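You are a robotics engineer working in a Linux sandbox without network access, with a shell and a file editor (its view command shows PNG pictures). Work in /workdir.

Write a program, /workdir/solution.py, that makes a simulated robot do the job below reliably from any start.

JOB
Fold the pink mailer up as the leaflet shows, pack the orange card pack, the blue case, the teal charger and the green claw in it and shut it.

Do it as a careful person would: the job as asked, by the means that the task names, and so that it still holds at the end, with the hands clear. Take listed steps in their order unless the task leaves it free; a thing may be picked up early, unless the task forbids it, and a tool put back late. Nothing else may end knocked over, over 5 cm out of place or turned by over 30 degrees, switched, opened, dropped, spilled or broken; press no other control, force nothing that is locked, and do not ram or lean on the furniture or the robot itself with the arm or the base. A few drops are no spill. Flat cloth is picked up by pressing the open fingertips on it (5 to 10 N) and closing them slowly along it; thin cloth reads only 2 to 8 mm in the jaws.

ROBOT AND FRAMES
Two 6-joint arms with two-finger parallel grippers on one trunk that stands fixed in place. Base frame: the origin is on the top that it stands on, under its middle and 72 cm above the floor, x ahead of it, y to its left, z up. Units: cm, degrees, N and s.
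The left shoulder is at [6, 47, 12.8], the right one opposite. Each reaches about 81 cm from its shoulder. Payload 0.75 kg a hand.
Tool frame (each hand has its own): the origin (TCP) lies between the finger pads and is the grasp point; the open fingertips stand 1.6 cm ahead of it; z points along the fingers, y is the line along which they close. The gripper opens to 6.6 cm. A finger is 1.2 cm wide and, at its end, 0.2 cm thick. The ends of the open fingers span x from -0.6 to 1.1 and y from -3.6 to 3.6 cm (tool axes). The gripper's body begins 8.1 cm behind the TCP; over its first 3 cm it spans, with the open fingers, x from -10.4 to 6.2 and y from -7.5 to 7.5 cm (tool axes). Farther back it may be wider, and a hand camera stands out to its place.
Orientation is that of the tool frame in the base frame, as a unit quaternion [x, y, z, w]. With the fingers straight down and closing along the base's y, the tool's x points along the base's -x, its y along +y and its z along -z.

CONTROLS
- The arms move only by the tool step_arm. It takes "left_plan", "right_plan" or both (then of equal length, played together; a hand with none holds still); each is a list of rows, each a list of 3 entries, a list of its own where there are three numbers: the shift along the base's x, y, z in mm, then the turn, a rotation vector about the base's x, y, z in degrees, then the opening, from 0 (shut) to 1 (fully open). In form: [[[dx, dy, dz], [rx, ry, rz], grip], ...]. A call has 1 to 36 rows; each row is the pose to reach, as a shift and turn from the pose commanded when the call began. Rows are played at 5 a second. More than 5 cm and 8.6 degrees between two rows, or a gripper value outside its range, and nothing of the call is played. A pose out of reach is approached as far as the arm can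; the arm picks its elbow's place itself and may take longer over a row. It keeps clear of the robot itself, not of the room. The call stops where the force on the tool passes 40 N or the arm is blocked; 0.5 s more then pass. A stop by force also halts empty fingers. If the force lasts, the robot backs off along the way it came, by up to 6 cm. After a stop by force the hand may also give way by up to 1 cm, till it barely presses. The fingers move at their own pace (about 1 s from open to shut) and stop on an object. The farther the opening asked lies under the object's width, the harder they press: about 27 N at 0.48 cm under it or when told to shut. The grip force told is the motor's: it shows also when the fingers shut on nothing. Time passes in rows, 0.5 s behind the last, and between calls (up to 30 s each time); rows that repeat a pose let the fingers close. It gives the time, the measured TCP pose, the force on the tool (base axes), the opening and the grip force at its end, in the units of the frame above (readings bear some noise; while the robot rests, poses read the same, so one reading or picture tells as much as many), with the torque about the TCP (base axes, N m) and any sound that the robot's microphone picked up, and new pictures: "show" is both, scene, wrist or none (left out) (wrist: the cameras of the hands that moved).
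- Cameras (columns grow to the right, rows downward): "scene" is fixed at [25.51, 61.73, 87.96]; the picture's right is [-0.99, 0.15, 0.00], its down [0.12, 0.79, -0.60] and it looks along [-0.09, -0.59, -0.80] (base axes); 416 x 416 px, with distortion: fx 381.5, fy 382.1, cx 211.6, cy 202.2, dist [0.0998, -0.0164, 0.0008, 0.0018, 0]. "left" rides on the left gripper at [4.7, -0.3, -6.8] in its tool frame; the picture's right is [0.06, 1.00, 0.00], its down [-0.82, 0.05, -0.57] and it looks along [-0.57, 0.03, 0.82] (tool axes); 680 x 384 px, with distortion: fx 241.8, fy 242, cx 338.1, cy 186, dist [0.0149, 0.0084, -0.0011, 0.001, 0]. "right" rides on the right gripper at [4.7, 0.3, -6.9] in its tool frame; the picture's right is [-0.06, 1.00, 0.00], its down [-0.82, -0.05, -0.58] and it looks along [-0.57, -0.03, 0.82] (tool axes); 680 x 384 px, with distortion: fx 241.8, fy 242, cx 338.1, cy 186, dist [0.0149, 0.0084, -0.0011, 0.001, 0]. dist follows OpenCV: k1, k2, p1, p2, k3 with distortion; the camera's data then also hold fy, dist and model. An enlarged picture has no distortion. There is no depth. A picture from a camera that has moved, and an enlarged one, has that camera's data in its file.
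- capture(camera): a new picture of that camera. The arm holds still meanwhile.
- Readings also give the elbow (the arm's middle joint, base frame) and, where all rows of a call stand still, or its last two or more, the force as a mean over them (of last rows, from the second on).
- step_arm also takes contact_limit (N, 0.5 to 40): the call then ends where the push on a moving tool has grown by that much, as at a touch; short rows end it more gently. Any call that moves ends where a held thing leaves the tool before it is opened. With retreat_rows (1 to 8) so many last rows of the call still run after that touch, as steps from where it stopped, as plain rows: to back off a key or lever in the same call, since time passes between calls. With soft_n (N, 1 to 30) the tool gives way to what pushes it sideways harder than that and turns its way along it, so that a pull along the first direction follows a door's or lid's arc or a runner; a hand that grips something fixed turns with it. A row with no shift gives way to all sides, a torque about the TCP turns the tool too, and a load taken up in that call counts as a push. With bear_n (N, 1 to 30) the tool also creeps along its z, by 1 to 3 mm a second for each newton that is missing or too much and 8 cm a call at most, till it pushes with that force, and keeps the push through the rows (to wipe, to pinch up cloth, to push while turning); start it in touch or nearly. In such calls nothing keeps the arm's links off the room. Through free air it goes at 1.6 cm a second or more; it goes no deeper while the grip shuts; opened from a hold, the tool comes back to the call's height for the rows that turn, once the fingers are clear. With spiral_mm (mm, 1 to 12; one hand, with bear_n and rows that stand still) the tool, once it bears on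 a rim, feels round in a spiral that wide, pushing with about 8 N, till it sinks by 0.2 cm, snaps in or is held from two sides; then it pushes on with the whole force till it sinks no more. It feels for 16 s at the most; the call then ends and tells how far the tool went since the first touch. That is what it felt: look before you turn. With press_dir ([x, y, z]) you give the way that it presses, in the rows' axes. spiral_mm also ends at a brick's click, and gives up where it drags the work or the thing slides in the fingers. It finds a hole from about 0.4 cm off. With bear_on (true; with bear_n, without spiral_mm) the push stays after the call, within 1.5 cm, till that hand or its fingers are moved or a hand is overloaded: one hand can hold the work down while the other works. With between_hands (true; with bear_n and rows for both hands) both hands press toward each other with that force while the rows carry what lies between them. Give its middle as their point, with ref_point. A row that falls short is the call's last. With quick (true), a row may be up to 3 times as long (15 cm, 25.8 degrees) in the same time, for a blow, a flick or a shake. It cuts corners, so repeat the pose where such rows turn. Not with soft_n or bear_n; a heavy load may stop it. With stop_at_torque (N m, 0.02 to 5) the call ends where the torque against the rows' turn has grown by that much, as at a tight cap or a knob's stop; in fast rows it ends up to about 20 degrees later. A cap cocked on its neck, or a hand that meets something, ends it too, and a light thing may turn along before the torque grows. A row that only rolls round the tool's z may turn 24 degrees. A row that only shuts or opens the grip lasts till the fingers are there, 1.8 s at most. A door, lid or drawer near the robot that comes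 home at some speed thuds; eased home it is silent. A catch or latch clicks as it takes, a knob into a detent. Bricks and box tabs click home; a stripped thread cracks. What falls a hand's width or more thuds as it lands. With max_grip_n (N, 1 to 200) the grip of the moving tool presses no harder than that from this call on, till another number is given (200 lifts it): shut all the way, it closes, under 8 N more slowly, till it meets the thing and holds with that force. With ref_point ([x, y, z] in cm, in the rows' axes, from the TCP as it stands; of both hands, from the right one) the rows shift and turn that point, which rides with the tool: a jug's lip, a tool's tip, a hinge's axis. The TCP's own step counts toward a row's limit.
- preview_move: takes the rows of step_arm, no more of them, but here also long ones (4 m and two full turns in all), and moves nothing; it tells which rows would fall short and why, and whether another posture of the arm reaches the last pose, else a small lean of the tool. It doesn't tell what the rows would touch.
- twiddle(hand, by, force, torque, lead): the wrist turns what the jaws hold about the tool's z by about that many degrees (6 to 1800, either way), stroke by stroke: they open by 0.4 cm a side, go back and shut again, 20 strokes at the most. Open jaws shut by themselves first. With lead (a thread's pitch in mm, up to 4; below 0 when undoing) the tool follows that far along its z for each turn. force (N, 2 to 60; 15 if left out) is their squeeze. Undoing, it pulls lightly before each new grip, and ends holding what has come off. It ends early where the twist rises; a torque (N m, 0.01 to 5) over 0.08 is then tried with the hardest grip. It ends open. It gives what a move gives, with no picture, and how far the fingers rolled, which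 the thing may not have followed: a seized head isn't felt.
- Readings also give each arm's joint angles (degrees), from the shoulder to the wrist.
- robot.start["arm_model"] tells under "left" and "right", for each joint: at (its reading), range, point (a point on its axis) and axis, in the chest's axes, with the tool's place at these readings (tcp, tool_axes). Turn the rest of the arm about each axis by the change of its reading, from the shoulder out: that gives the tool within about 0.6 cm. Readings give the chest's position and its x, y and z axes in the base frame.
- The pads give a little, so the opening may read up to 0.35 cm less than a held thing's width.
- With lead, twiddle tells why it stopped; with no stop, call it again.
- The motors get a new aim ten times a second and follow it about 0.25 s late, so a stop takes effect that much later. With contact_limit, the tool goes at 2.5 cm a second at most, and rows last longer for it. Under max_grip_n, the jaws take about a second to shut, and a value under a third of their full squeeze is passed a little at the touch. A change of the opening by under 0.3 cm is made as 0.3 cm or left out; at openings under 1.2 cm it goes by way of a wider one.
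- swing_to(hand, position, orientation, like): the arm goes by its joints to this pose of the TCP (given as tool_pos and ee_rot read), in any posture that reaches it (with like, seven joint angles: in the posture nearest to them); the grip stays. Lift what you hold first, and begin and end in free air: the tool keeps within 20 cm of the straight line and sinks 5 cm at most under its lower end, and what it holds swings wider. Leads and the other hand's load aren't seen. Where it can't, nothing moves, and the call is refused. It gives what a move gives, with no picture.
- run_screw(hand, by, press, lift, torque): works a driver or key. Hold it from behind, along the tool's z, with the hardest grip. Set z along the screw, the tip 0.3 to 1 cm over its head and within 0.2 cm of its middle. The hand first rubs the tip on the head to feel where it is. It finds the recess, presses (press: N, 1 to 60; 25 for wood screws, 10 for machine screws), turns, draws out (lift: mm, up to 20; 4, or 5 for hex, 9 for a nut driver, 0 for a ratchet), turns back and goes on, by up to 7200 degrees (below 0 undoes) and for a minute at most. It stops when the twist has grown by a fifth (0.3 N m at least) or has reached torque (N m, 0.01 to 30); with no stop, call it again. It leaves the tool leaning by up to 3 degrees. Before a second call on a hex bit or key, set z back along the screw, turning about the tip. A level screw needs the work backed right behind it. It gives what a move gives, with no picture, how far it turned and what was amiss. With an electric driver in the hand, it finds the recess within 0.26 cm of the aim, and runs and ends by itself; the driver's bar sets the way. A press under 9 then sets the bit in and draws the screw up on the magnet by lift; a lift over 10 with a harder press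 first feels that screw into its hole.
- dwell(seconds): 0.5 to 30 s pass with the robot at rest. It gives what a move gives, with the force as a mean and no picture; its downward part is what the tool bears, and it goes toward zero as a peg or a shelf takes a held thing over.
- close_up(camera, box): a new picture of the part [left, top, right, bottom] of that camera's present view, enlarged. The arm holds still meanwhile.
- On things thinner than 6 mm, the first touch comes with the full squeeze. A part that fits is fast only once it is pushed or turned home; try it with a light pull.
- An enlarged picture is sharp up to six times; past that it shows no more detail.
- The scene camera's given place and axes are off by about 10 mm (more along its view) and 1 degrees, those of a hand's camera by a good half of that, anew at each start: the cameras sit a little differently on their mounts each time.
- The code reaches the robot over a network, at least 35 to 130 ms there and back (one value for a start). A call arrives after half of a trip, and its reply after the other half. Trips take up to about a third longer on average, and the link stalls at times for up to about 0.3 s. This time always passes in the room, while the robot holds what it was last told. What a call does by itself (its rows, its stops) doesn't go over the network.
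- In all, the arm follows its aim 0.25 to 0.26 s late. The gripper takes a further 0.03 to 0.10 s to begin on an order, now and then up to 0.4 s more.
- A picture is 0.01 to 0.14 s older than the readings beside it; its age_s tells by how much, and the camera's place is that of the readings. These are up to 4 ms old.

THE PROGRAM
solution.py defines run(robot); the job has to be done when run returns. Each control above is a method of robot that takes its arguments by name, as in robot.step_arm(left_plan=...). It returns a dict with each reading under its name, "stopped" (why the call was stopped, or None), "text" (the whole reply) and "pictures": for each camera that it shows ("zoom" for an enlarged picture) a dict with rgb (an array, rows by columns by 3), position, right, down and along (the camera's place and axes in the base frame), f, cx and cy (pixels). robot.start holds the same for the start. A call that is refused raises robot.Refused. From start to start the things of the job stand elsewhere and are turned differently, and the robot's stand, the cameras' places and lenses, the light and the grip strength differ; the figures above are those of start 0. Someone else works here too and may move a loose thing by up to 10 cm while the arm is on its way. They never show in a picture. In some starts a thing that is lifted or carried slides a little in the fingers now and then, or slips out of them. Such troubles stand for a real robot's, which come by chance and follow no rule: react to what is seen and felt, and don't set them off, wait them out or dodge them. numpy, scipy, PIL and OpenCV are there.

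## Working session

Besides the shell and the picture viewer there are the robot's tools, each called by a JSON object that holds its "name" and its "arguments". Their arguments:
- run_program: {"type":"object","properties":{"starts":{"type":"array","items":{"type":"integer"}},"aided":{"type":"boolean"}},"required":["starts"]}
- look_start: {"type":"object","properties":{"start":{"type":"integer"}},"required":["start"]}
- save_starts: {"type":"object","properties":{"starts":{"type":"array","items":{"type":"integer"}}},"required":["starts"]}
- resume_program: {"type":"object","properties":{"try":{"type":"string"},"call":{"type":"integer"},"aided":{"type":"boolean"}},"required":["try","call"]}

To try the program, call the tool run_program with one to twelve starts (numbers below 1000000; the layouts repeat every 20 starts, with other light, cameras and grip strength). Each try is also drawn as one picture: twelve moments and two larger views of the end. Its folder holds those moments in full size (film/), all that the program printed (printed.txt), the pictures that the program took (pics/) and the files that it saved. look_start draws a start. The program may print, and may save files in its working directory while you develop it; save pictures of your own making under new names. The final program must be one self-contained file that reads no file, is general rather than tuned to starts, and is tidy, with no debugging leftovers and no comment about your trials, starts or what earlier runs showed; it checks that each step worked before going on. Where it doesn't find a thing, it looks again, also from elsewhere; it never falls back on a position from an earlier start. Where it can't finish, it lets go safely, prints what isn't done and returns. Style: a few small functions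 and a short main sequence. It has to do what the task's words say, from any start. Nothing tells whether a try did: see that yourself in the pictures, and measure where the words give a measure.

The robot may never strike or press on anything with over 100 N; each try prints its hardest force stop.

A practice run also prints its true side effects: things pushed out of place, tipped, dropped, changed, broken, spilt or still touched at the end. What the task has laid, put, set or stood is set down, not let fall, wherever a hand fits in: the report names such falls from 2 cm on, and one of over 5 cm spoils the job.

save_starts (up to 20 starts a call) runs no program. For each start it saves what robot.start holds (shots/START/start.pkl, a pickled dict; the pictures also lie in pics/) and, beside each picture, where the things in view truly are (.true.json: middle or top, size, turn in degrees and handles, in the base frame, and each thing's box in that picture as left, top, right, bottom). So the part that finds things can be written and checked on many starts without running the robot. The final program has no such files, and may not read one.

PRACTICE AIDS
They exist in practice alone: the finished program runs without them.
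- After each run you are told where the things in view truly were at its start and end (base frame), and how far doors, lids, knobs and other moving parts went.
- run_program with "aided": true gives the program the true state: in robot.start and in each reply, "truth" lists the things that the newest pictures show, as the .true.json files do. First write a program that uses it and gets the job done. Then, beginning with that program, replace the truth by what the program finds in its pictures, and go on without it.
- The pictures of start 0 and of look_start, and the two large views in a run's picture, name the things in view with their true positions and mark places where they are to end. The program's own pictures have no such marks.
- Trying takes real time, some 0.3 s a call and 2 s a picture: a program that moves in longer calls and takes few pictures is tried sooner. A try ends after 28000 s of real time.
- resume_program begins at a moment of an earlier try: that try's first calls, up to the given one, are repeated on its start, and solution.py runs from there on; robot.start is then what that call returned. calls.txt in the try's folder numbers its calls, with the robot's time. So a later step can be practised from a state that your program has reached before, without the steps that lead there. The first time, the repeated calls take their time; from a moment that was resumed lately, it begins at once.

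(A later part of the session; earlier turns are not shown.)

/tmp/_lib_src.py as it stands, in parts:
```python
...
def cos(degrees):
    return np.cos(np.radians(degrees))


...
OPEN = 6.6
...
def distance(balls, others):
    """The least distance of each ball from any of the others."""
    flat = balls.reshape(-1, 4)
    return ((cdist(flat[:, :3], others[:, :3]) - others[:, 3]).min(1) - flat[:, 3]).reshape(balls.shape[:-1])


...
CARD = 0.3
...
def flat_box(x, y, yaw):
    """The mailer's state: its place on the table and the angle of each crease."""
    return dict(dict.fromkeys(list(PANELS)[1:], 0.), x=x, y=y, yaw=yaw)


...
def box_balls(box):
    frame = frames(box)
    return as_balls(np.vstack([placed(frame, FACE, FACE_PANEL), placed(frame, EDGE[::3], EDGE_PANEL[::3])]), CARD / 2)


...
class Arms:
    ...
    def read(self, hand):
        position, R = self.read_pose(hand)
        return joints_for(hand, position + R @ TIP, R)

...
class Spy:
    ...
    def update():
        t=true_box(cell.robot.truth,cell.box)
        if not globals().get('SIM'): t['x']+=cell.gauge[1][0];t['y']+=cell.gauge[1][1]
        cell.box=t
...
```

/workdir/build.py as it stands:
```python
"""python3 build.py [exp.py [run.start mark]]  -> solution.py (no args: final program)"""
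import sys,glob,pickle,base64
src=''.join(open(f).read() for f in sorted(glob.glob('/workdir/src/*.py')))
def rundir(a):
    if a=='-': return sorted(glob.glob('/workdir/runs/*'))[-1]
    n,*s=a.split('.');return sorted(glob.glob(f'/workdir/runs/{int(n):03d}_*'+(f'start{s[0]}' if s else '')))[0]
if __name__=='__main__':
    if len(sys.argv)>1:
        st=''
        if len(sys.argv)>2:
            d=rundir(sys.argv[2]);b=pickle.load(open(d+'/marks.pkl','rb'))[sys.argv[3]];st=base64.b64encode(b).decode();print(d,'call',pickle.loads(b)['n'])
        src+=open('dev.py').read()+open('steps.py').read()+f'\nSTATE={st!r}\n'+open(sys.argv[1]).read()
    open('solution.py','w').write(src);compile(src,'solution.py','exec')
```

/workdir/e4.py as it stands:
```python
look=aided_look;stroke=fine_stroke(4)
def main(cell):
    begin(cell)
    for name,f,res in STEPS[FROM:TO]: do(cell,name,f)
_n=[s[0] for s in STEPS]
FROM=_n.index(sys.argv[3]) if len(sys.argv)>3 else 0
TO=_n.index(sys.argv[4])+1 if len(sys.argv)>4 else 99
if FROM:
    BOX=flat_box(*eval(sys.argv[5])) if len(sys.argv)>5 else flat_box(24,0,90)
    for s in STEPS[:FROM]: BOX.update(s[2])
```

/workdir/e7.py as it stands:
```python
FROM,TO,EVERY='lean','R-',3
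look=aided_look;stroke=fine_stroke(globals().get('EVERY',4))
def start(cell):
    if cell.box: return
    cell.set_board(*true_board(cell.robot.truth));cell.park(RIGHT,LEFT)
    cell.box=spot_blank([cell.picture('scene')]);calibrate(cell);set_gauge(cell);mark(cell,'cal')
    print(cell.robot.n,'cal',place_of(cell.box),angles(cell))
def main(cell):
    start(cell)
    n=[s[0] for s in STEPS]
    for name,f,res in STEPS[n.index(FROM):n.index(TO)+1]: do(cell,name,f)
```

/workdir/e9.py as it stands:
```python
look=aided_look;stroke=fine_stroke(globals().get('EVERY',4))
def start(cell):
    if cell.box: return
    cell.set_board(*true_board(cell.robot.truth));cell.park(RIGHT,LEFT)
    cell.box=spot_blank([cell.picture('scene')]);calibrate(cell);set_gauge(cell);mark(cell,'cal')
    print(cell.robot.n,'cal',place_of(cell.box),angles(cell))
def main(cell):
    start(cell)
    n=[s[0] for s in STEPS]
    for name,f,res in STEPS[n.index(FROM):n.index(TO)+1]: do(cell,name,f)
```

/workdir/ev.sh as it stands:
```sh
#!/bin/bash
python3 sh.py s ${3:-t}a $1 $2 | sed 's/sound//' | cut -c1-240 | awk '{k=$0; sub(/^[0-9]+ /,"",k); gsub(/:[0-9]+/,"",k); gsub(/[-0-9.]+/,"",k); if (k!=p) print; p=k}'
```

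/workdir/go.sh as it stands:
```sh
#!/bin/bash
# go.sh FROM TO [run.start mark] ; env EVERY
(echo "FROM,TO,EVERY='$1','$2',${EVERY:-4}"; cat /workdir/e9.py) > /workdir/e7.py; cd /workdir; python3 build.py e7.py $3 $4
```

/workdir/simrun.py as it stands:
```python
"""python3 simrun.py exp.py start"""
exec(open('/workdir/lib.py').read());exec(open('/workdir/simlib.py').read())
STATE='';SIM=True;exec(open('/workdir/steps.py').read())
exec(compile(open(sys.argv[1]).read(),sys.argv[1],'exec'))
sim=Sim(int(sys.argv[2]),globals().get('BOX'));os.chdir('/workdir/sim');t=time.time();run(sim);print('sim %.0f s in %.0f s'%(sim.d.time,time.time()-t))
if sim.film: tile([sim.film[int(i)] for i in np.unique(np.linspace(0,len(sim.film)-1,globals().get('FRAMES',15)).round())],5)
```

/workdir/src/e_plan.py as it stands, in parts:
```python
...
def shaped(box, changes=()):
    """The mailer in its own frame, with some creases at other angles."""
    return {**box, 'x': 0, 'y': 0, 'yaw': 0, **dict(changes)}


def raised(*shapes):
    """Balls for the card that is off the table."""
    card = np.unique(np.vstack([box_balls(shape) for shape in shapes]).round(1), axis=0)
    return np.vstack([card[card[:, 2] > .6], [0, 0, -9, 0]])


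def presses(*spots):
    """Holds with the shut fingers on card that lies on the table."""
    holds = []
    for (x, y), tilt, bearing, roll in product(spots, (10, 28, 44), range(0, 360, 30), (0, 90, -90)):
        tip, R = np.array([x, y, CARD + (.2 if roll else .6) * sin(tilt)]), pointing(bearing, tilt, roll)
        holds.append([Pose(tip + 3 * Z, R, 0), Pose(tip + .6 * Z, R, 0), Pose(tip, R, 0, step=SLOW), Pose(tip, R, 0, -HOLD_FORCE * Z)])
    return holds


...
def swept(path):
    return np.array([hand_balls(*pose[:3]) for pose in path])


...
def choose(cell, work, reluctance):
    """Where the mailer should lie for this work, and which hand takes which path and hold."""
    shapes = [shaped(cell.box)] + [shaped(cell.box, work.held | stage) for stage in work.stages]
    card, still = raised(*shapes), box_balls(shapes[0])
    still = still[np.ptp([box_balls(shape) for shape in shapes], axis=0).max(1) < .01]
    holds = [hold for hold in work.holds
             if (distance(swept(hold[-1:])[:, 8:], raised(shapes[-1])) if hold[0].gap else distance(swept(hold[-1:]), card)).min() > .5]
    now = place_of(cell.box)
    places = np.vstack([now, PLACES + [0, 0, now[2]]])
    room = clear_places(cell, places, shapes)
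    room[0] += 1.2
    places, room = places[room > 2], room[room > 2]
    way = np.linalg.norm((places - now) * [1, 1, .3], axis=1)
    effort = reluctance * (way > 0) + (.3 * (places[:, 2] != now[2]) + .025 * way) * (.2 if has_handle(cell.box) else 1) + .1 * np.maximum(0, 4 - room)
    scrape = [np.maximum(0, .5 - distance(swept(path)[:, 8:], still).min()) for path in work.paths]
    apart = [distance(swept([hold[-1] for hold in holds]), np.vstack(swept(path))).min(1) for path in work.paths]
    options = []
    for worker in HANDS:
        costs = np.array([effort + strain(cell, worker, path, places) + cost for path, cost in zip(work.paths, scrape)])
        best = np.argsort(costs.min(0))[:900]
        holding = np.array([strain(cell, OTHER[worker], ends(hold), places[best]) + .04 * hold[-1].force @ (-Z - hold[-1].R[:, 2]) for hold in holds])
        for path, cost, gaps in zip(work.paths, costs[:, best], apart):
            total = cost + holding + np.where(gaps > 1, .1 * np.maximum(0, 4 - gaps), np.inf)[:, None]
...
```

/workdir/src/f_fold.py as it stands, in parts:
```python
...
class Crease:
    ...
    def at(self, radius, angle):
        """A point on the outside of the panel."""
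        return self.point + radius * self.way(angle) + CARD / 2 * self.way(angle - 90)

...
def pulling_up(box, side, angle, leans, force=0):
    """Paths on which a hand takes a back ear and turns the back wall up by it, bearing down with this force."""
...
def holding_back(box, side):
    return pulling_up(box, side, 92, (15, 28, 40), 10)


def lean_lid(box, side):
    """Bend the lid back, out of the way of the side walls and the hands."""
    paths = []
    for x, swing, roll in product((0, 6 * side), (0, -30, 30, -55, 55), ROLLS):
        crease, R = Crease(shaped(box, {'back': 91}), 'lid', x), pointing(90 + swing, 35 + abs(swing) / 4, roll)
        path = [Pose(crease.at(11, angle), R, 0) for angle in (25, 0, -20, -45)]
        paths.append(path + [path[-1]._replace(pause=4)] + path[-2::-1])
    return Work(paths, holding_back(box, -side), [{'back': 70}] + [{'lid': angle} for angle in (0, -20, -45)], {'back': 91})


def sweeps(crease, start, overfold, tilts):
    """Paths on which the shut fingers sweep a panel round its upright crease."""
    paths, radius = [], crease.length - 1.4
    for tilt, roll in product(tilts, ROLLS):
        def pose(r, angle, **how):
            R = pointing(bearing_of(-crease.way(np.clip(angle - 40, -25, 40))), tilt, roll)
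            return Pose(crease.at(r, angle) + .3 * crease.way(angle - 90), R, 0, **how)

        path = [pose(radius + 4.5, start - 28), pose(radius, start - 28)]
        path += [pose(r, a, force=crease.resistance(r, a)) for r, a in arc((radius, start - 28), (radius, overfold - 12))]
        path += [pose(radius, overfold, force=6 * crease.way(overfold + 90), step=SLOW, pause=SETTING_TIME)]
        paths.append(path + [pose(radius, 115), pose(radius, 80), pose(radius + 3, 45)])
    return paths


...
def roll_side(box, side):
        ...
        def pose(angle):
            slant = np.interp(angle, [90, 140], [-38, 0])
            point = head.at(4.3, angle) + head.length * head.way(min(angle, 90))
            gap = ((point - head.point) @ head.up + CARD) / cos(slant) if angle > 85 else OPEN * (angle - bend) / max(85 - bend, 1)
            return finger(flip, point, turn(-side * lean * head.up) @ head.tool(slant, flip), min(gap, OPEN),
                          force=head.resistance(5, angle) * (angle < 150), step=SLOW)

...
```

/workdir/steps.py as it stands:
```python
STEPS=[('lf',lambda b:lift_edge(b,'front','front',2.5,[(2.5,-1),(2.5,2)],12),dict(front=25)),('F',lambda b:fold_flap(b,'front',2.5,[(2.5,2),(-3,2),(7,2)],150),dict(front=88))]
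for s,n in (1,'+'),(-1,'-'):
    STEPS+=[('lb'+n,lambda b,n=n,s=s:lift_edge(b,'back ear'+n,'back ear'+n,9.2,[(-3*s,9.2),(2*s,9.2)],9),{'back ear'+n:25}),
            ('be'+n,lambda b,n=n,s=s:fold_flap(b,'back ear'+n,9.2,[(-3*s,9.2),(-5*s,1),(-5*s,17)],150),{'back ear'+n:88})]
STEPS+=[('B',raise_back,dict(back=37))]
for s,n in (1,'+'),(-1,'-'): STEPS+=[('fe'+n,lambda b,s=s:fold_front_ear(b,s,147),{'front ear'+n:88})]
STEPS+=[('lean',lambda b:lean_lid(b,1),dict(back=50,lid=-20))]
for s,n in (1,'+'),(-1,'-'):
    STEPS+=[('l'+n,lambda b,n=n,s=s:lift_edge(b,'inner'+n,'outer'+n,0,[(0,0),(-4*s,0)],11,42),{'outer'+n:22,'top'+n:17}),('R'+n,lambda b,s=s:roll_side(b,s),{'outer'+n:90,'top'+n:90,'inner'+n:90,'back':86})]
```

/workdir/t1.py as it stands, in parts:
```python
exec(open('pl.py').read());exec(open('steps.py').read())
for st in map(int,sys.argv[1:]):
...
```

```bash
cd /workdir; python3 sh.py 31 lrta 316 380 | cut -c1-200 | sed 's/ fe+[89][0-9]//; s/ be+[89][0-9]//; s/ fe-8[0-9]//; s/ fr8[0-9]//' | tail -42
```

```text
321   |l -49.0 20.7 23.4 e 0.0 -0.2 -0.0 F 0 4 1 g6.6|r -3.4 -6.7 9.8 e -0.0 -0.0 -0.0 F -0 -0 -7 g4.0 ba33 be-90 M18.3 -4.5 278
323   |l -49.0 20.7 23.4 e 0.0 -0.2 -0.0 F 1 5 1 g6.6|r 10.9 -5.0 22.3 e -0.0 0.1 0.1 F -10 3 6 g6.6 ba33 M18.3 -4.5 278
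324   |l -12.2 -1.2 22.0 e 0.1 0.1 -0.2 F -9 -1 -4 g6.6|r 11.0 -5.0 22.2 e 0.1 0.1 0.0 F -10 3 4 g6.6 be-90 M18.3 -4.5 278
327   |l -12.1 -1.3 22.0 e 0.2 0.0 -0.1 F -6 -0 -2 g6.6|r 44.1 7.7 23.5 e 0.1 -0.1 0.1 F 1 1 -7 g6.6 ba33 be-90 M18.3 -4.5 278
328   |l -10.6 10.7 8.5 e 0.1 0.1 0.1 F -12 -10 -2 g4.0|r 44.3 7.7 23.7 e 0.3 -0.1 0.2 F 0 3 -4 g6.6 ba33 be-90 M18.3 -4.5 278
329   |l -10.8 2.7 3.2 e 0.1 -0.3 0.0 F 3 -2 17 g0.2|r 44.2 6.9 23.8 e 0.3 -0.1 0.4 F -0 5 -3 g6.6 ba92 be-88 M18.4 -4.7 279
330   |l -10.8 2.7 3.2 e 0.1 -0.3 0.0 F 2 -2 19 g0.2|r 5.5 1.6 16.5 e -0.1 0.0 0.1 F -1 0 6 g0.0 ba92 be-88 M18.4 -4.7 279
331 lean r  |l -12.2 3.0 3.2 e 0.0 -0.1 0.0 F 1 -1 17 g0.2|r 7.4 6.7 14.4 e -0.0 -0.0 0.1 F 7 -13 -2 g0.0 ba92 li-10 be-66 M23.5 -5.5 302 tilt1
332 lean r  |l -12.2 3.0 3.2 e -0.0 -0.1 0.0 F 0 -1 18 g0.2|r 7.4 6.7 14.4 e -0.0 0.1 0.1 F 7 -12 -1 g0.0 ba92 li-9 be-66 M23.5 -5.5 302 tilt1
333 lean r  |l -12.3 2.9 3.2 e -0.0 -0.1 0.0 F 1 -2 17 g0.2|r 7.3 6.7 14.4 e -0.1 0.1 0.1 F 5 -11 -1 g0.0 ba92 li-9 be-66 M23.6 -5.5 302 tilt1
334 lean r  |l -12.3 2.9 3.2 e 0.0 -0.1 0.0 F 1 -2 18 g0.2|r 7.3 6.7 14.4 e -0.1 0.1 0.2 F 5 -11 0 g0.0 ba92 li-9 be-66 M23.6 -5.5 302 tilt1
335 lean r  |l -12.3 2.9 3.2 e 0.0 -0.1 0.0 F 0 -1 18 g0.2|r 7.3 6.7 14.4 e -0.1 0.1 0.2 F 7 -11 -1 g0.0 ba92 li-9 be-66 M23.6 -5.5 302 tilt1
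336 lean r  |l -12.3 2.9 3.2 e -0.0 -0.1 0.0 F 0 -1 17 g0.2|r 4.1 -0.4 17.5 e -0.1 0.1 0.0 F -9 10 1 g0.0 ba92 be-66 M23.6 -5.5 302 tilt1
337 lean r  |l -12.3 2.9 3.2 e -0.0 -0.1 0.0 F 0 -1 17 g0.2|r 2.3 -4.7 16.4 e -0.0 0.1 0.0 F -11 9 1 g0.0 ba92 be-66 M23.6 -5.5 302 tilt1
338   |l -12.8 2.3 9.0 e 0.1 -0.0 0.1 F 0 0 -7 g4.0|r 2.2 -4.3 16.5 e 0.0 0.0 0.1 F -9 7 0 g0.0 ba44 be-73 M23.2 -5.8 303
340   |l -11.9 3.0 22.3 e 0.1 -0.1 0.1 F 1 -0 -6 g6.6|r 2.3 -4.4 16.5 e 0.1 -0.0 0.1 F -7 5 -0 g0.0 ba44 be-73 M23.2 -5.8 303
341   |l -11.9 3.0 22.4 e 0.1 -0.0 0.2 F 3 -0 -5 g6.6|r 6.5 -10.0 22.2 e -0.1 0.1 -0.0 F -7 8 2 g6.6 ba44 be-73 M23.2 -5.8 303
344   |l -11.9 3.1 22.5 e 0.1 -0.0 0.4 F 3 -2 -4 g6.6|r 39.4 -14.6 23.3 e -0.1 0.3 -0.1 F 1 2 -8 g6.6 ba44 be-73 M23.2 -5.8 303
345   |l -0.2 0.1 3.5 e 0.1 0.1 0.2 F -14 4 0 g0.0|r 39.5 -14.7 23.5 e 0.1 0.2 0.0 F 2 3 -4 g6.6 ba44 be-73 M23.2 -5.8 303
346   |l -0.4 -0.0 0.2 e -0.1 0.1 -0.2 F 4 -1 12 g0.0|r 39.5 -14.7 23.5 e 0.1 0.2 0.1 F 1 3 -4 g6.6 ba44 be-73 M23.2 -5.8 303
347   |l -0.4 -0.0 0.2 e -0.1 0.1 -0.2 F 5 -1 14 g0.0|r 22.8 -0.0 5.0 e -0.1 0.1 -0.1 F 1 2 4 g6.6 ba44 be-73 M23.2 -5.8 303
348 l+ r  |l -0.4 -0.0 0.2 e -0.1 0.1 -0.2 F 5 -2 13 g0.0|r 21.7 0.0 2.3 e 0.4 0.1 0.1 F 12 5 13 g6.6 ba44 be-73 M23.2 -5.8 303
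349 l+ r  |l -0.4 -0.0 0.2 e -0.4 0.1 -0.2 F 3 -1 19 g0.0|r 21.1 -0.2 2.4 e -0.2 -0.1 0.1 F 14 3 7 g6.6 ba44 be-73 M23.1 -5.6 303
350 l+ r  |l -0.4 -0.0 0.2 e -0.4 0.0 -0.1 F 1 -2 18 g0.0|r 20.6 -0.4 5.0 e -0.2 -0.4 -0.1 F 12 1 -4 g6.6 ba44 t+12 i+12 be-73 M23.0 -5.6 303
351 l+ r  |l -0.4 -0.0 0.2 e -0.4 0.0 -0.1 F 1 -1 18 g0.0|r 19.9 -0.4 6.1 e -0.0 -0.3 -0.3 F 9 -8 4 g6.6 ba44 t+14 i+22 be-73 M23.0 -5.6 303
352 l+ r  |l -0.4 -0.0 0.2 e -0.4 0.0 -0.1 F 2 -1 17 g0.0|r 22.3 0.1 2.8 e 0.1 0.2 0.0 F 1 3 5 g6.6 ba44 i+5 be-73 M23.0 -5.6 303
353 l+ r  |l -0.4 -0.0 0.2 e -0.4 0.0 -0.1 F 1 -1 16 g0.0|r 21.0 0.1 2.3 e 0.2 0.1 0.1 F 12 8 10 g6.6 ba44 i+5 be-73 M23.0 -5.6 303
354 l+ r  |l -0.4 -0.0 0.2 e -0.4 0.0 -0.1 F 1 -0 17 g0.0|r 19.4 -0.0 3.8 e -0.2 0.0 0.0 F 3 7 -6 g6.6 ba44 o+6 t+4 i+10 be-73 M23.0 -5.6 303
355 l+ r  |l -0.4 -0.0 0.2 e -0.4 0.0 -0.1 F -0 -1 18 g0.0|r 16.3 -0.0 10.3 e -0.1 0.0 -0.0 F 1 -2 -9 g6.6 ba44 o+36 t+7 i+13 be-73 M23.0 -5.6 303
356 l+ r  |l -0.4 -0.0 0.2 e -0.4 0.0 -0.1 F -0 -1 17 g0.0|r 19.3 0.0 13.7 e 0.1 0.0 0.0 F -2 -6 -7 g6.6 ba44 o+16 i+6 be-73 M23.0 -5.6 303
357   |l 0.1 -0.1 3.4 e 0.1 -0.1 0.1 F -0 0 -6 g0.0|r 19.3 0.1 13.7 e 0.1 0.1 0.1 F -2 -5 -5 g6.6 ba44 o+16 i+6 be-73 M23.0 -5.6 303
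359   |l -12.0 3.1 22.3 e 0.0 -0.0 0.1 F 12 -3 3 g6.6|r 19.3 0.1 13.8 e 0.1 0.1 0.1 F -2 -3 -3 g6.6 o+16 i+6 be-73 M23.0 -5.6 303
360   |l -12.1 3.1 22.3 e -0.1 0.0 0.1 F 10 -3 2 g6.6|r 6.7 -10.0 22.1 e -0.0 0.0 -0.1 F -7 10 5 g6.6 ba44 be-73 M23.0 -5.6 303
363   |l -12.1 3.1 22.3 e -0.2 0.0 0.2 F 10 -2 1 g6.6|r 39.7 -14.8 23.6 e 0.0 0.0 0.1 F 0 1 -8 g6.6 ba44 be-73 M23.0 -5.6 303
364   |l -10.9 8.2 9.5 e -0.1 -0.0 0.0 F 2 -1 5 g4.0|r 39.9 -14.9 23.8 e 0.2 -0.0 0.3 F 0 1 -5 g6.6 ba44 be-73 M23.0 -5.6 303
365   |l -10.8 2.8 2.9 e 0.0 -0.2 -0.2 F -10 4 8 g0.2|r 39.5 -15.7 23.9 e 0.2 0.0 0.5 F 1 2 -3 g6.6 ba92 be-88 M23.2 -5.6 304
366   |l -10.8 2.8 2.9 e 0.0 -0.2 -0.2 F -8 5 8 g0.2|r 27.6 -1.7 1.1 e -0.0 0.1 0.2 F 1 2 4 g0.0 ba92 i+6 be-88 M23.2 -5.6 304
367 R+ r  |l -10.8 2.6 2.9 e 0.0 -0.2 -0.2 F -7 3 9 g0.2|r 20.7 -1.2 5.4 e 0.0 0.0 -0.1 F 2 -1 -8 g0.0 ba92 o+31 t+3 i+9 be-89 M23.1 -5.6 303
368 R+ r  |l -10.8 2.8 2.9 e 0.0 -0.2 -0.2 F -5 4 8 g0.2|r 15.0 -1.4 10.4 e 0.1 0.1 -0.2 F 2 2 -6 g0.0 o+60 t+7 i+13 be-89 M23.2 -5.6 304
369 R+ r  |l -10.8 2.8 2.9 e 0.0 -0.2 -0.2 F -5 2 9 g0.2|r 9.2 -1.2 11.0 e -0.1 0.2 0.0 F 1 -1 5 g0.8 o+87 t+12 i+19 w+-4 be-89 M23.2 -5.6 304
370 R+ r  |l -10.8 2.8 2.9 e 0.1 -0.2 -0.2 F -4 3 9 g0.2|r 8.0 -1.3 9.1 e -0.0 0.1 0.2 F 3 -0 11 g3.3 o+90 t+16 i+37 w+-4 be-89 M23.2 -5.6 304
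371 R+ r stopped in row 8 (right hand): the force on the tool passed its limit  |l -10.8 2.8 3.0 e 0.1 -0.2 -0.2 F -5 2 0 g0.2|r 6.9 -1.1 8.1 e -1.0 0.2 2.2 F -0 1 2 g5.8 o+85 t+84 i+36 fe
```

View /workdir/runs/031_start10/film.png

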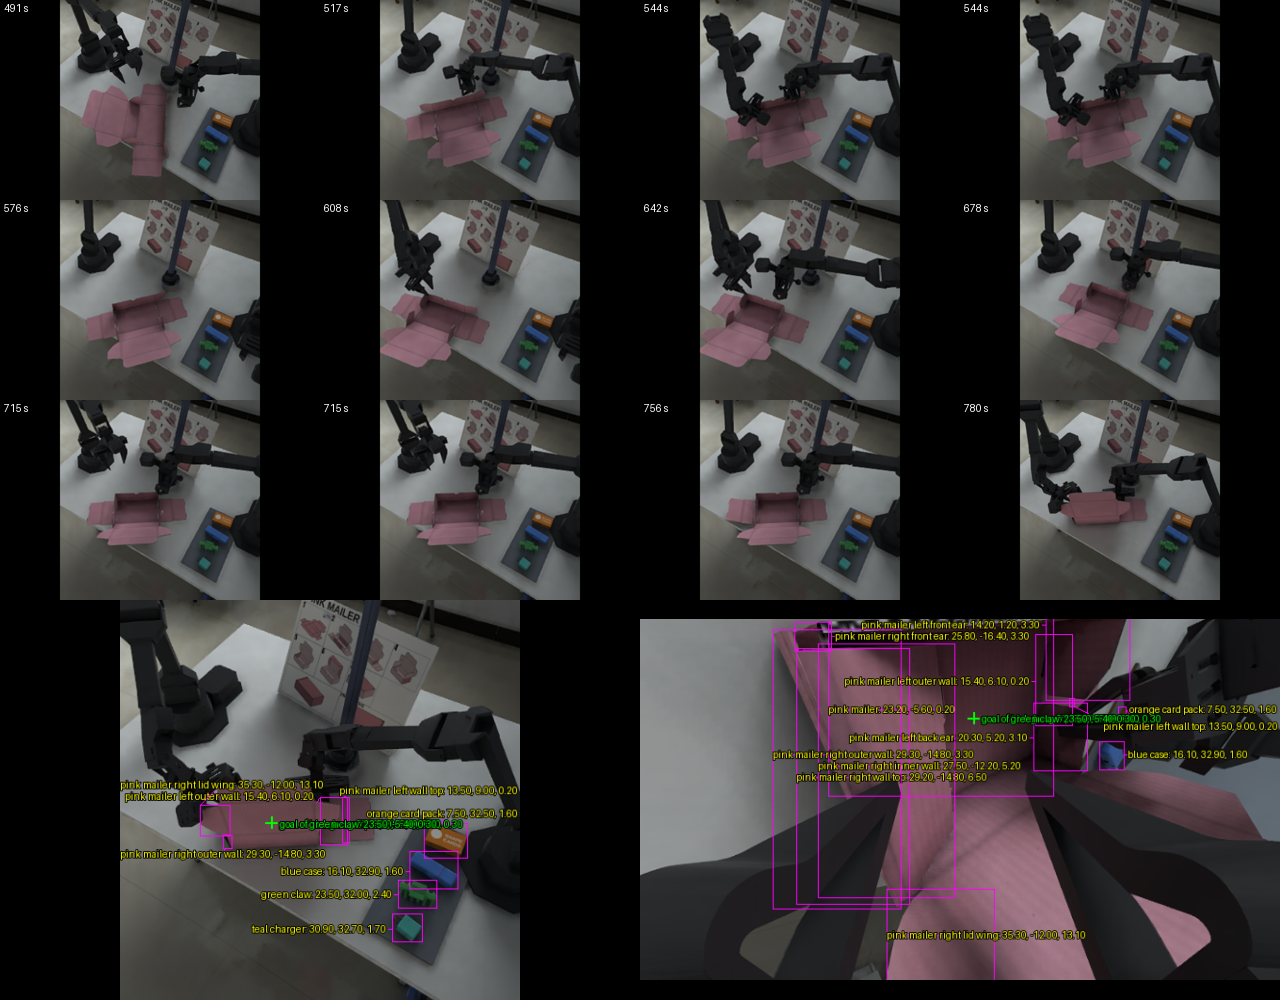

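```bash
cd /workdir; python3 - <<'E'
import re
p='src/e_plan.py';s=open(p).read()
s=s.replace("""    card, still = raised(*shapes), box_balls(shapes[0])
    still = still[np.ptp([box_balls(shape) for shape in shapes], axis=0).max(1) < .01]
""","""    card, still = raised(*shapes), box_balls(shapes[1])
    still = still[np.ptp([box_balls(shape) for shape in shapes[1:]], axis=0).max(1) < .01]
""")
s=s.replace("for stage in work.stages]","for stage in [{}, *work.stages]]")
s=s.replace("scrape = [np.maximum(0, .5 - distance(swept(path)[:, 8:], still).min()) for path in work.paths]","scrape = [np.interp(distance(swept(path)[:, 8:], still).min(), [-.3, 1], [.5, 0], left=np.inf) for path in work.paths]")
open(p,'w').write(s)
p='src/f_fold.py';s=open(p).read()
a=s.index('def lean_lid');b=s.index('def sweeps')
s=s[:a]+s[b:]
s=s.replace("pulling_up(box, side, 92, (15, 28, 40), 10)","pulling_up(box, side, 89, (15, 28, 40), 3)")
open(p,'w').write(s)
p='steps.py';s=open(p).read()
s=s.replace("STEPS+=[('lean',lambda b:lean_lid(b,1),dict(back=50,lid=-20))]\n","")
s=s.replace("{'outer'+n:22,'top'+n:17}","{'outer'+n:16,'inner'+n:6}")
open(p,'w').write(s)
E
cat > t4.py <<'E'
exec(open('/workdir/lib.py').read());exec(open('/workdir/steps.py').read())
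b=flat_box(0,0,0)
for n,f,r in STEPS:
    w=f(b);shapes=[shaped(b,w.held|s) for s in [{},*w.stages]];still=box_balls(shapes[0]);still=still[np.ptp([box_balls(s) for s in shapes],axis=0).max(1)<.01]
    print(n,np.array([distance(swept(p)[:,8:],still).min() for p in w.paths]).round(1))
    b.update(r)
E
python3 t4.py; cat t1.py
```

```text
lf [11.4 10.6 11.4 10.5]
F [8.2 7.5 7.5 6.1 6.1 9.  8.  8.1 6.1 5.9 9.  8.1 8.  6.2 5.8]
lb+ [4.9 6.  4.7 5.8]
be+ [4.1 2.3 5.8 1.4 5.2 4.1 1.9 6.8 0.6 4.9 4.3 2.  5.4 0.6 5.4]
lb- [4.7 5.8 4.9 6. ]
be- [4.1 5.9 2.2 5.2 1.4 4.5 5.4 2.  5.4 0.6 4.3 6.8 1.9 4.9 0.6]
B [ 2.7  2.6 -0.   1.1 -1.3 -0.1  2.6  2.7  1.1 -0.  -0.1 -1.3]
fe+ [3.  2.7 3.  1.2 0.8 2.2]
fe- [2.9 3.1 2.8 1.  2.  0.8]
l+ [12.5 10.6 12.5 10.5]
R+ [-2.5 -2.   0.3  0.9  2.2  2.9]
l- [4.9 3.9 5.9 4.8]
R- [ 2.   3.3  2.9 -2.8 -0.7  1.1]
exec(open('pl.py').read());exec(open('steps.py').read())
for st in map(int,sys.argv[1:]):
    c=fake(st);o=f'{st}: {place_of(c.box).round()}'
    for name,f,res in STEPS:
        try: p=choose(c,f(c.box),.4)
        except Failed: o+=f' {name}:FAIL';c.box.update(res);continue
        o+=f' {name}:{p.worker[0]}{strain(c,p.worker,p.path,p.place[None])[0]:.1f}'+('' if (p.place==place_of(c.box)).all() else '[%d %d %d]'%tuple(p.place))
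        c.box.update(res);c.box.update(zip(('x','y','yaw'),p.place))
    print(o)
```

```bash
cd /workdir; sed -i 's/pulling_up(box, side, 89, (15, 28, 40), 3)/pulling_up(box, side, 90, (15, 28, 40), 10)/' src/f_fold.py; EVERY=2 ./go.sh R+ R- 31.10 l+
```

```text
/workdir/runs/031_start10 call 362
```

{"name": "resume_program", "arguments": {"try": "031_start10", "call": 362, "aided": true}}

```text
start 10: the program ran to its end; ended at 782 s after 12 calls; force stops 1, the hardest at 47 N; side effects: odds mailer left back ear is still touched; odds mailer right roll is still touched; odds mailer right inner is still touched; picture: runs/032_start10/film.png
truly, at the start (base frame, cm): pink mailer middle [20.0, -2.3, 0.2], turned 107.0 degrees; orange card pack middle [7.5, 32.5, 1.6], turned 94.0 degrees; pink mailer inside top [19.6, -2.4, 0.3], turned 107.0 degrees; blue case middle [16.1, 32.9, 1.6], turned 84.0 degrees; teal charger middle [30.9, 32.7, 1.7], turned 170.0 degrees; green claw middle [23.5, 32.0, 2.4], turned 98.0 degrees; small work board middle [19.0, 32.5, 0.3], turned 90.0 degrees; pink mailer left inner wall middle [26.0, -22.3, 0.2], turned to 0.0 degrees (shut 90.0, open 0.0); pink mailer left wall top middle [25.0, -19.0, 0.2], turned to 0.0 degrees (shut 90.0, open 0.0); pink mailer right inner wall middle [13.9, 17.7, 0.2], turned to 0.0 degrees (shut 90.0, open 0.0); pink mailer left outer wall middle [24.0, -15.7, 0.2], turned to 0.0 degrees (shut 90.0, open 0.0); pink mailer right front ear middle [25.3, 13.4, 0.2], turned to -0.0 degrees (shut 90.0, open 0.0); pink mailer left front ear middle [33.1, -12.4, 0.2], turned to -0.0 degrees (shut 90.0, open 0.0); pink mailer right wall top middle [14.9, 14.4, 0.2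], turned to 0.0 degrees (shut 90.0, open 0.0); pink mailer left back ear middle [14.6, -18.0, 0.2], turned to 0.0 degrees (shut 90.0, open 0.0); pink mailer right outer wall middle [15.9, 11.1, 0.2], turned to 0.0 degrees (shut 90.0, open 0.0)
truly, at the end (base frame, cm): pink mailer middle [23.2, -5.5, 0.2], turned -56.0 degrees; orange card pack middle [7.5, 32.5, 1.6], turned 94.0 degrees; pink mailer inside top [23.5, -5.2, 0.3], turned -56.0 degrees; blue case middle [16.1, 32.9, 1.6], turned 84.0 degrees; teal charger middle [30.9, 32.7, 1.7], turned 170.0 degrees; green claw middle [23.5, 32.0, 2.4], turned 98.0 degrees; pink mailer left back ear middle [20.3, 5.3, 3.1], turned to 89.9 degrees (shut 90.0, open 0.0); pink mailer right wall top middle [29.0, -14.1, 6.4], turned to 98.5 degrees (shut 90.0, open 0.0); pink mailer right inner wall middle [27.1, -11.4, 5.4], turned to 9.7 degrees (shut 90.0, open 0.0); pink mailer left outer wall middle [15.4, 6.2, 0.2], turned to 0.5 degrees (shut 90.0, open 0.0); pink mailer left front ear middle [14.1, 1.3, 3.3], turned to 87.7 degrees (shut 90.0, open 0.0); pink mailer right outer wall middle [29.2, -14.4, 3.3], turned to 90.4 degrees (shut 90.0, open 0.0); pink mailer right front ear middle [25.9, -16.3, 3.3], turned to 90.1 degrees (shut 90.0, open 0.0); pink mailer right back ear middle [32.0, -12.2, 3.1], turned to 90.0 degrees (shut 90.0, open 0.0); pink mailer left wall top middle [13.5, 9.1, 0.2], turned to -0.1 degrees (shut 90.0, open 0.0); pink mailer right lid wing middle [35.2, -11.9, 13.1], turned to 0.1 degrees (shut 90.0, open 0.0)
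truly, parts that move: pink mailer left inner wall turns from 90 (shut) to 0 (open) degrees: 0 at the start, 0 to 0.1 on the way, 0.1 at the end; pink mailer left wall top turns from 90 (shut) to 0 (open) degrees: 0 at the start, -0.1 to 0 on the way, -0.1 at the end; pink mailer right inner wall turns from 90 (shut) to 0 (open) degrees: 0 at the start, 0 to 22 on the way, 9.7 at the end; pink mailer left outer wall turns from 90 (shut) to 0 (open) degrees: 0 at the start, 0 to 0.9 on the way, 0.5 at the end; pink mailer right front ear turns from 90 (shut) to 0 (open) degrees: -0 at the start, -0 to 90.1 on the way, 90.1 at the end; pink mailer left front ear turns from 90 (shut) to 0 (open) degrees: -0 at the start, -0 to 88 on the way, 87.7 at the end; pink mailer right wall top turns from 90 (shut) to 0 (open) degrees: 0 at the start, -0.9 to 98.5 on the way, 98.5 at the end; pink mailer left back ear turns from 90 (shut) to 0 (open) degrees: 0 at the start, 0 to 91.1 on the way, 89.9 at the end
play:340 < move:356 < follow:372 < stroke:1173 < perform:917 Failed('stopped in row 6 (right hand): the force on the tool passed its limit at 47 N (the readings are from after the stop); the commanded pose is now the measured one')
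```

```bash
cd /workdir; python3 sh.py - lrt 362 480 | cut -c1-220 | sed 's/ fe+[89][0-9]//; s/ be+[89][0-9]//; s/ fe-8[0-9]//; s/ fr8[0-9]//' | tail -42
```

```text
367 R+ r  |l -10.8 2.9 3.0 e 0.0 -0.1 -0.3 F -7 4 8 g0.2|r 21.5 -1.2 3.0 e -0.1 -0.0 -0.1 F -0 -2 -9 g0.0 ba90 o+24 i+7 be-89 M23.1 -5.6 303
368 R+ r  |l -10.8 2.9 3.0 e 0.0 -0.1 -0.3 F -6 5 8 g0.2|r 19.2 -1.1 7.5 e 0.1 0.1 -0.1 F -0 -0 -9 g0.0 ba90 o+39 t+5 i+11 be-90 M23.1 -5.6 303
369 R+ r  |l -10.8 2.9 3.0 e 0.0 -0.1 -0.3 F -5 4 8 g0.2|r 15.2 -1.0 10.4 e 0.2 0.2 -0.1 F 2 -1 -8 g0.0 o+59 t+7 i+12 be-90 M23.1 -5.6 303
370 R+ r  |l -10.8 2.9 3.0 e 0.0 -0.1 -0.3 F -5 3 8 g0.2|r 10.2 -1.0 11.3 e 0.1 0.2 -0.1 F 2 -2 -6 g0.0 o+86 t+7 i+12 be-90 M23.1 -5.6 303
371 R+ r  |l -10.7 3.0 3.0 e 0.0 -0.1 -0.3 F -5 3 9 g0.2|r 8.9 -0.8 10.6 e -0.1 0.1 0.1 F 2 2 7 g1.6 o+90 t+14 i+20 be-90 M23.0 -5.6 303
372 R+ r  |l -10.7 3.0 3.0 e 0.0 -0.1 -0.3 F -5 2 9 g0.2|r 8.2 -0.3 8.9 e -0.2 0.0 -0.0 F 2 2 8 g3.4 o+90 t+32 i+22 be-91 M22.8 -5.6 302
373 R+ r  |l -10.6 2.9 3.0 e 0.0 -0.1 -0.3 F -5 2 9 g0.2|r 7.7 0.1 8.1 e -0.4 0.3 1.1 F 2 -2 18 g5.0 o+90 t+97 i+10 be-91 M22.8 -5.5 302
374 R+ r stopped in row 6 (right hand): the force on the tool passed its limit  |l -10.8 3.0 2.9 e -0.0 -0.1 -0.4 F -5 2 -0 g0.2|r 7.1 -0.2 8.6 e -1.0 0.4 3.6 F 0 0 3 g6.5 o+90 t+98 i+10 be-90 M23.2 -5.
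```

```bash
cd /workdir; python3 - <<'E'
p='src/f_fold.py';s=open(p).read()
s=s.replace("point = head.at(4.3, angle) + head.length","point = head.at(4, angle) + head.length")
s=s.replace("gap = ((point - head.point) @ head.up + CARD) / cos(slant) if angle > 85 else OPEN * (angle - bend) / max(85 - bend, 1)","gap = ((point - head.point) @ head.up + np.interp(angle, [60, 120], [1.4, CARD])) / cos(slant)")
open(p,'w').write(s)
E
python3 simrun.py e4.py 10 l+ R+ "(23,-6,303)" && ./ev.sh 0 200 lrt | tail -22
```

```text
   plan [ 22.    -6.   -56.98] right [0] hold [0. 0.] [ 0.17  0.   -0.98] 0.9s
   plan [ 21.35  -6.7  -55.55] right [0] hold [0. 0.] [ 0.17  0.   -0.98] 0.8s
24 l+ > front:88 back:31 outer+:20 inner+:9 front ear+:88 back ear+:88 front ear-:88 back ear-:88 x:21 y:-7 yaw:-55
   plan [ 26.    -4.   -55.41] right [2] hold [-10.5    3.16] [ 0.    0.47 -0.88] 0.8s
   plan [ 25.88  -4.19 -55.25] right [2] hold [-10.5    3.16] [ 0.    0.47 -0.88] 0.8s
47 R+ > front:88 back:84 outer+:90 top+:90 inner+:90 front ear+:90 back ear+:90 front ear-:88 back ear-:88 x:26 y:-4 yaw:-53
sim 120 s in 11 s
12   |l -0.1 0.5 2.9 e -0.1 0.0 -0.4 F 0 0 0 g-0.1|r 39.4 -13.6 23.5 e 0.1 -0.0 0.0 F 0 0 0 g6.6 fr89 ba30 fe+88 be+88 fe-88 be-88 M21.0 -7.0 -55 tilt22  front/LfB:1
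13   |l -0.2 0.9 0.3 e -0.1 -0.0 -0.0 F 0 0 0 g-0.1|r 39.3 -13.1 23.5 e 0.1 -0.0 0.0 F 0 0 0 g6.6 fr88 ba31 fe+88 be+88 fe-88 be-88 M20.6 -7.3 -55  floor/LfB:14 floor/LfA:6
14   |l -0.1 0.9 0.3 e -0.0 -0.0 -0.0 F 0 0 0 g-0.1|r 23.0 0.9 5.0 e -0.0 0.0 -0.1 F 0 0 0 g6.6 fr88 ba31 fe+88 be+88 fe-88 be-88 M20.6 -7.3 -55  floor/LfA:6 floor/LfB:15
15 l+ r  |l -0.1 0.9 0.3 e -0.1 -0.0 -0.0 F 0 0 0 g-0.1|r 21.3 0.8 2.3 e -0.1 -0.1 0.0 F 0 0 0 g6.6 fr88 ba31 o+2 t+-2 i+-2 fe+88 be+88 fe-88 be-88 M20.6 -7.2 -55  floor/LfA:13 floor/LfB:22 RfB/table:21 inner+/RfB:20
16 l+ r  |l -0.0 0.9 0.3 e -0.1 -0.0 -0.0 F 0 0 0 g-0.1|r 21.1 0.8 3.8 e -0.2 -0.1 0.0 F 0 0 0 g6.6 fr88 ba31 t+6 i+7 fe+88 be+88 fe-88 be-88 M20.6 -7.2 -55  RfB/table:11 floor/LfA:7 floor/LfB:16 inner+/RfB:11
17 l+ r  |l -0.0 0.9 0.3 e -0.1 -0.0 -0.0 F 0 0 0 g-0.1|r 19.9 0.6 6.0 e -0.1 -0.3 -0.4 F 0 0 0 g6.6 fr88 ba31 o+2 t+-2 i+7 fe+88 be+88 fe-88 be-88 M20.5 -7.2 -55  floor/LfA:7 floor/LfB:15 inner+/RfB:13
18 l+ r  |l 0.0 0.9 0.3 e -0.0 -0.1 -0.0 F 0 0 0 g-0.1|r 22.2 0.8 2.2 e 0.1 -0.1 -0.0 F 0 0 0 g6.6 fr88 ba31 i+9 fe+88 be+88 fe-88 be-88 M20.5 -7.2 -55  floor/LfA:10 floor/LfB:19 RfB/table:11
19 l+ r  |l 0.0 0.9 0.3 e -0.0 -0.1 -0.0 F 0 0 0 g-0.1|r 20.9 0.8 2.3 e 0.1 -0.1 0.0 F 0 0 0 g6.6 fr88 ba31 i+9 fe+88 be+88 fe-88 be-88 M20.5 -7.2 -55  RfB/table:23 floor/LfA:7 floor/LfB:23
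20 l+ r  |l 0.0 0.9 0.3 e -0.0 -0.1 -0.0 F 0 0 0 g-0.1|r 16.4 0.9 10.4 e -0.1 0.0 0.1 F 0 0 0 g6.6 fr88 ba31 o+37 t+7 i+15 fe+88 be+88 fe-88 be-88 M20.5 -7.2 -55  RfB/table:10 floor/LfA:7 floor/LfB:22 inner+/RfB:2
21 l+ r  |l 0.0 0.9 0.3 e -0.0 -0.1 -0.0 F 0 0 0 g-0.1|r 19.3 0.9 13.8 e -0.0 0.0 0.2 F 0 0 0 g6.6 fr88 ba31 o+20 i+9 fe+88 be+88 fe-88 be-88 M20.5 -7.2 -55  floor/LfA:7 floor/LfB:23 inner+/RfB:1
22   |l 0.1 0.8 3.8 e 0.0 -0.1 0.4 F 0 0 0 g-0.1|r 19.3 0.9 13.8 e 0.0 0.0 0.2 F 0 0 0 g6.6 fr88 ba31 o+20 i+9 fe+88 be+88 fe-88 be-88 M20.5 -7.2 -55  floor/LfA:6 floor/LfB:22
23   |l -11.5 4.1 22.3 e -0.0 0.0 0.2 F 0 0 0 g6.6|r 19.3 0.9 13.8 e 0.0 0.0 0.2 F 0 0 0 g6.6 fr88 ba31 o+20 i+9 fe+88 be+88 fe-88 be-88 M20.5 -7.2 -55
28   |l -38.0 40.3 23.4 e -0.0 -0.1 -0.0 F 0 0 0 g6.6|r -3.0 -6.7 3.6 e 0.0 -0.2 -0.2 F 0 0 0 g0.2 fr89 ba31 o+20 i+9 fe+88 be+88 fe-88 be-88 M20.6 -7.2 -55  front/RfA:28 front/RfB:28
31   |l -38.5 34.2 23.4 e -0.1 -0.1 -0.0 F 0 0 0 g6.6|r 6.3 -10.4 22.2 e 0.1 0.1 0.0 F 0 0 0 g6.6 fr88 ba31 o+20 i+9 fe+88 be+88 fe-88 be-88 M25.9 -4.2 -55
35   |l -10.6 3.3 2.9 e -0.1 0.1 -0.4 F 0 0 0 g0.2|r 37.8 -21.4 23.4 e 0.1 -0.1 -0.0 F 0 0 0 g6.6 fr88 ba92 o+20 i+9 fe+88 be+88 fe-88 be-87 M26.4 -4.1 -53  back ear-/LfA:33 back ear-/LfB:33
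37 R+ r  |l -10.7 3.3 2.7 e -0.2 0.1 -0.6 F 0 0 0 g0.2|r 18.8 -2.2 8.2 e 0.1 0.0 0.1 F 0 0 0 g-0.1 fr88 ba92 o+40 t+6 i+14 fe+88 be+89 fe-88 be-87 M26.4 -4.1 -53 tilt1  back ear-/LfA:29 back ear-/LfB:30 inner+/RfA:1
39 R+ r  |l -10.6 3.3 2.5 e -0.3 0.1 -0.8 F 0 0 0 g0.2|r 9.6 -1.2 7.8 e -0.1 -0.1 -0.1 F 0 0 0 g6.1 fr88 ba91 o+90 t+36 i+22 fe+90 be+90 fe-88 be-88 M26.2 -3.9 -53  back ear-/LfA:31 back ear-/LfB:31 inner+/RfA:3
41 R+ r  |l -10.7 3.2 2.5 e -0.3 0.1 -0.8 F 0 0 0 g0.2|r 9.1 -1.6 3.7 e 0.1 0.1 0.0 F 0 0 0 g4.2 fr88 ba91 o+89 t+98 i+33 fe+90 be+90 fe-88 be-87 M26.2 -3.9 -53  back ear-/LfA:29 back ear-/LfB:29 inner+/RfA:3 outer+/RfB:5
43 R+ r  |l -10.7 3.3 2.4 e -0.3 0.1 -0.8 F 0 0 0 g0.2|r 10.6 -1.6 2.8 e 0.1 0.3 0.3 F 0 0 0 g0.8 fr88 ba90 o+89 t+91 i+90 fe+90 be+90 fe-88 be-87 M26.3 -3.9 -53  back ear-/LfA:29 back ear-/LfB:30 outer+/RfB:26 inner+/RfA:24 click+:0
44 R+ r  |l -10.7 3.3 2.4 e -0.3 0.1 -0.9 F 0 0 0 g0.2|r 10.2 -5.2 9.8 e 0.0 0.0 0.1 F 0 0 0 g2.5 fr88 ba90 o+90 t+90 i+90 fe+90 be+90 fe-88 be-87 M26.3 -3.9 -53  back ear-/LfA:27 back ear-/LfB:27 outer+/RfB:26 inner+/RfA:24
45   |l -10.6 0.4 8.9 e 0.0 -0.0 0.3 F 0 0 0 g4.0|r 10.1 -5.1 9.9 e -0.0 0.0 0.1 F 0 0 0 g2.5 fr88 ba84 o+90 t+90 i+90 fe+90 be+90 fe-88 be-88 M26.3 -4.1 -53  back ear-/LfA:31 back ear-/LfB:32
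46   |l -11.5 -4.0 22.4 e -0.1 -0.0 0.2 F 0 0 0 g6.6|r 10.0 -5.1 9.9 e -0.0 0.1 0.2 F 0 0 0 g2.5 fr88 ba84 o+90 t+90 i+90 fe+90 be+90 fe-88 be-88 M26.3 -4.1 -53
```

```bash
cd /workdir; sed -i 's/holds.append(\[Pose(tip + 3 \* Z, R, 0), Pose(tip + .6 \* Z, R, 0)/holds.append([Pose(tip + 7 * Z, R, 0), Pose(tip + .6 * Z, R, 0)/' src/e_plan.py; EVERY=2 ./go.sh R+ R- 31.10 l+
```

```text
/workdir/runs/031_start10 call 362
```

{"name": "resume_program", "arguments": {"try": "031_start10", "call": 362, "aided": true}}

```text
start 10: the program ran to its end; ended at 839 s after 37 calls; force stops 0; side effects: odds mailer flap is still touched; picture: runs/033_start10/film.png
truly, at the start (base frame, cm): pink mailer middle [20.0, -2.3, 0.2], turned 107.0 degrees; orange card pack middle [7.5, 32.5, 1.6], turned 94.0 degrees; pink mailer inside top [19.6, -2.4, 0.3], turned 107.0 degrees; blue case middle [16.1, 32.9, 1.6], turned 84.0 degrees; teal charger middle [30.9, 32.7, 1.7], turned 170.0 degrees; green claw middle [23.5, 32.0, 2.4], turned 98.0 degrees; small work board middle [19.0, 32.5, 0.3], turned 90.0 degrees; pink mailer left inner wall middle [26.0, -22.3, 0.2], turned to 0.0 degrees (shut 90.0, open 0.0); pink mailer left wall top middle [25.0, -19.0, 0.2], turned to 0.0 degrees (shut 90.0, open 0.0); pink mailer right inner wall middle [13.9, 17.7, 0.2], turned to 0.0 degrees (shut 90.0, open 0.0); pink mailer left outer wall middle [24.0, -15.7, 0.2], turned to 0.0 degrees (shut 90.0, open 0.0); pink mailer right front ear middle [25.3, 13.4, 0.2], turned to -0.0 degrees (shut 90.0, open 0.0); pink mailer left front ear middle [33.1, -12.4, 0.2], turned to -0.0 degrees (shut 90.0, open 0.0); pink mailer right wall top middle [14.9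, 14.4, 0.2], turned to 0.0 degrees (shut 90.0, open 0.0); pink mailer left back ear middle [14.6, -18.0, 0.2], turned to 0.0 degrees (shut 90.0, open 0.0); pink mailer right outer wall middle [15.9, 11.1, 0.2], turned to 0.0 degrees (shut 90.0, open 0.0)
truly, at the end (base frame, cm): pink mailer middle [26.4, -23.9, 0.3], turned -58.0 degrees; orange card pack middle [7.5, 32.5, 1.6], turned 94.0 degrees; pink mailer inside top [26.7, -23.7, 0.5], turned -58.0 degrees; blue case middle [16.1, 32.9, 1.6], turned 84.0 degrees; teal charger middle [30.9, 32.7, 1.7], turned 170.0 degrees; green claw middle [23.5, 32.0, 2.4], turned 98.0 degrees; pink mailer left lid wing middle [24.4, -10.6, 12.8], turned to -0.2 degrees (shut 90.0, open 0.0); pink mailer left back ear middle [24.1, -12.8, 3.5], turned to 89.8 degrees (shut 90.0, open 0.0); pink mailer tuck flap middle [28.3, -22.3, 21.6], turned to 6.0 degrees (shut 90.0, open 0.0); pink mailer left wall top middle [17.1, -9.1, 0.2], turned to -0.1 degrees (shut 90.0, open 0.0); pink mailer left front ear middle [17.6, -16.8, 3.1], turned to 87.7 degrees (shut 90.0, open 0.0); pink mailer left outer wall middle [18.9, -12.0, 0.2], turned to 0.9 degrees (shut 90.0, open 0.0); pink mailer left inner wall middle [15.2, -6.2, 0.2], turned to 0.1 degrees (shut 90.0, open 0.0); pink mailer lid middle [30.9, -20.8, 12.8], turned to 23.0 degrees (shut 90.0, open 0.0); pink mailer back wall middle [32.3, -20.1, 3.4], turned to 83.9 degrees (shut 90.0, open 0.0); pink mailer front wall middle [20.7, -27.4, 3.4], turned to 90.6 degrees (shut 90.0, open 0.0)
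truly, parts that move: pink mailer left inner wall turns from 90 (shut) to 0 (open) degrees: 0 at the start, 0 to 0.1 on the way, 0.1 at the end; pink mailer left wall top turns from 90 (shut) to 0 (open) degrees: 0 at the start, -0.1 to 0 on the way, -0.1 at the end; pink mailer right inner wall turns from 90 (shut) to 0 (open) degrees: 0 at the start, 0 to 109.5 on the way, 100.7 at the end; pink mailer left outer wall turns from 90 (shut) to 0 (open) degrees: 0 at the start, 0 to 0.9 on the way, 0.9 at the end; pink mailer right front ear turns from 90 (shut) to 0 (open) degrees: -0 at the start, -0 to 90 on the way, 89.6 at the end; pink mailer left front ear turns from 90 (shut) to 0 (open) degrees: -0 at the start, -0 to 87.7 on the way, 87.7 at the end; pink mailer right wall top turns from 90 (shut) to 0 (open) degrees: 0 at the start, 0 to 98.1 on the way, 78.5 at the end; pink mailer left back ear turns from 90 (shut) to 0 (open) degrees: 0 at the start, 0 to 91.3 on the way, 89.8 at the end
388 R+ > front:88 back:84 outer+:90 top+:78 inner+:101 front ear+:90 back ear+:90 front ear-:88 back ear-:90 x:23 y:-6 yaw:302
distance:133 < choose:807 < choose:1183 < perform:904 < do:1180 ValueError('cannot reshape array of size 0 into shape ()')
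```

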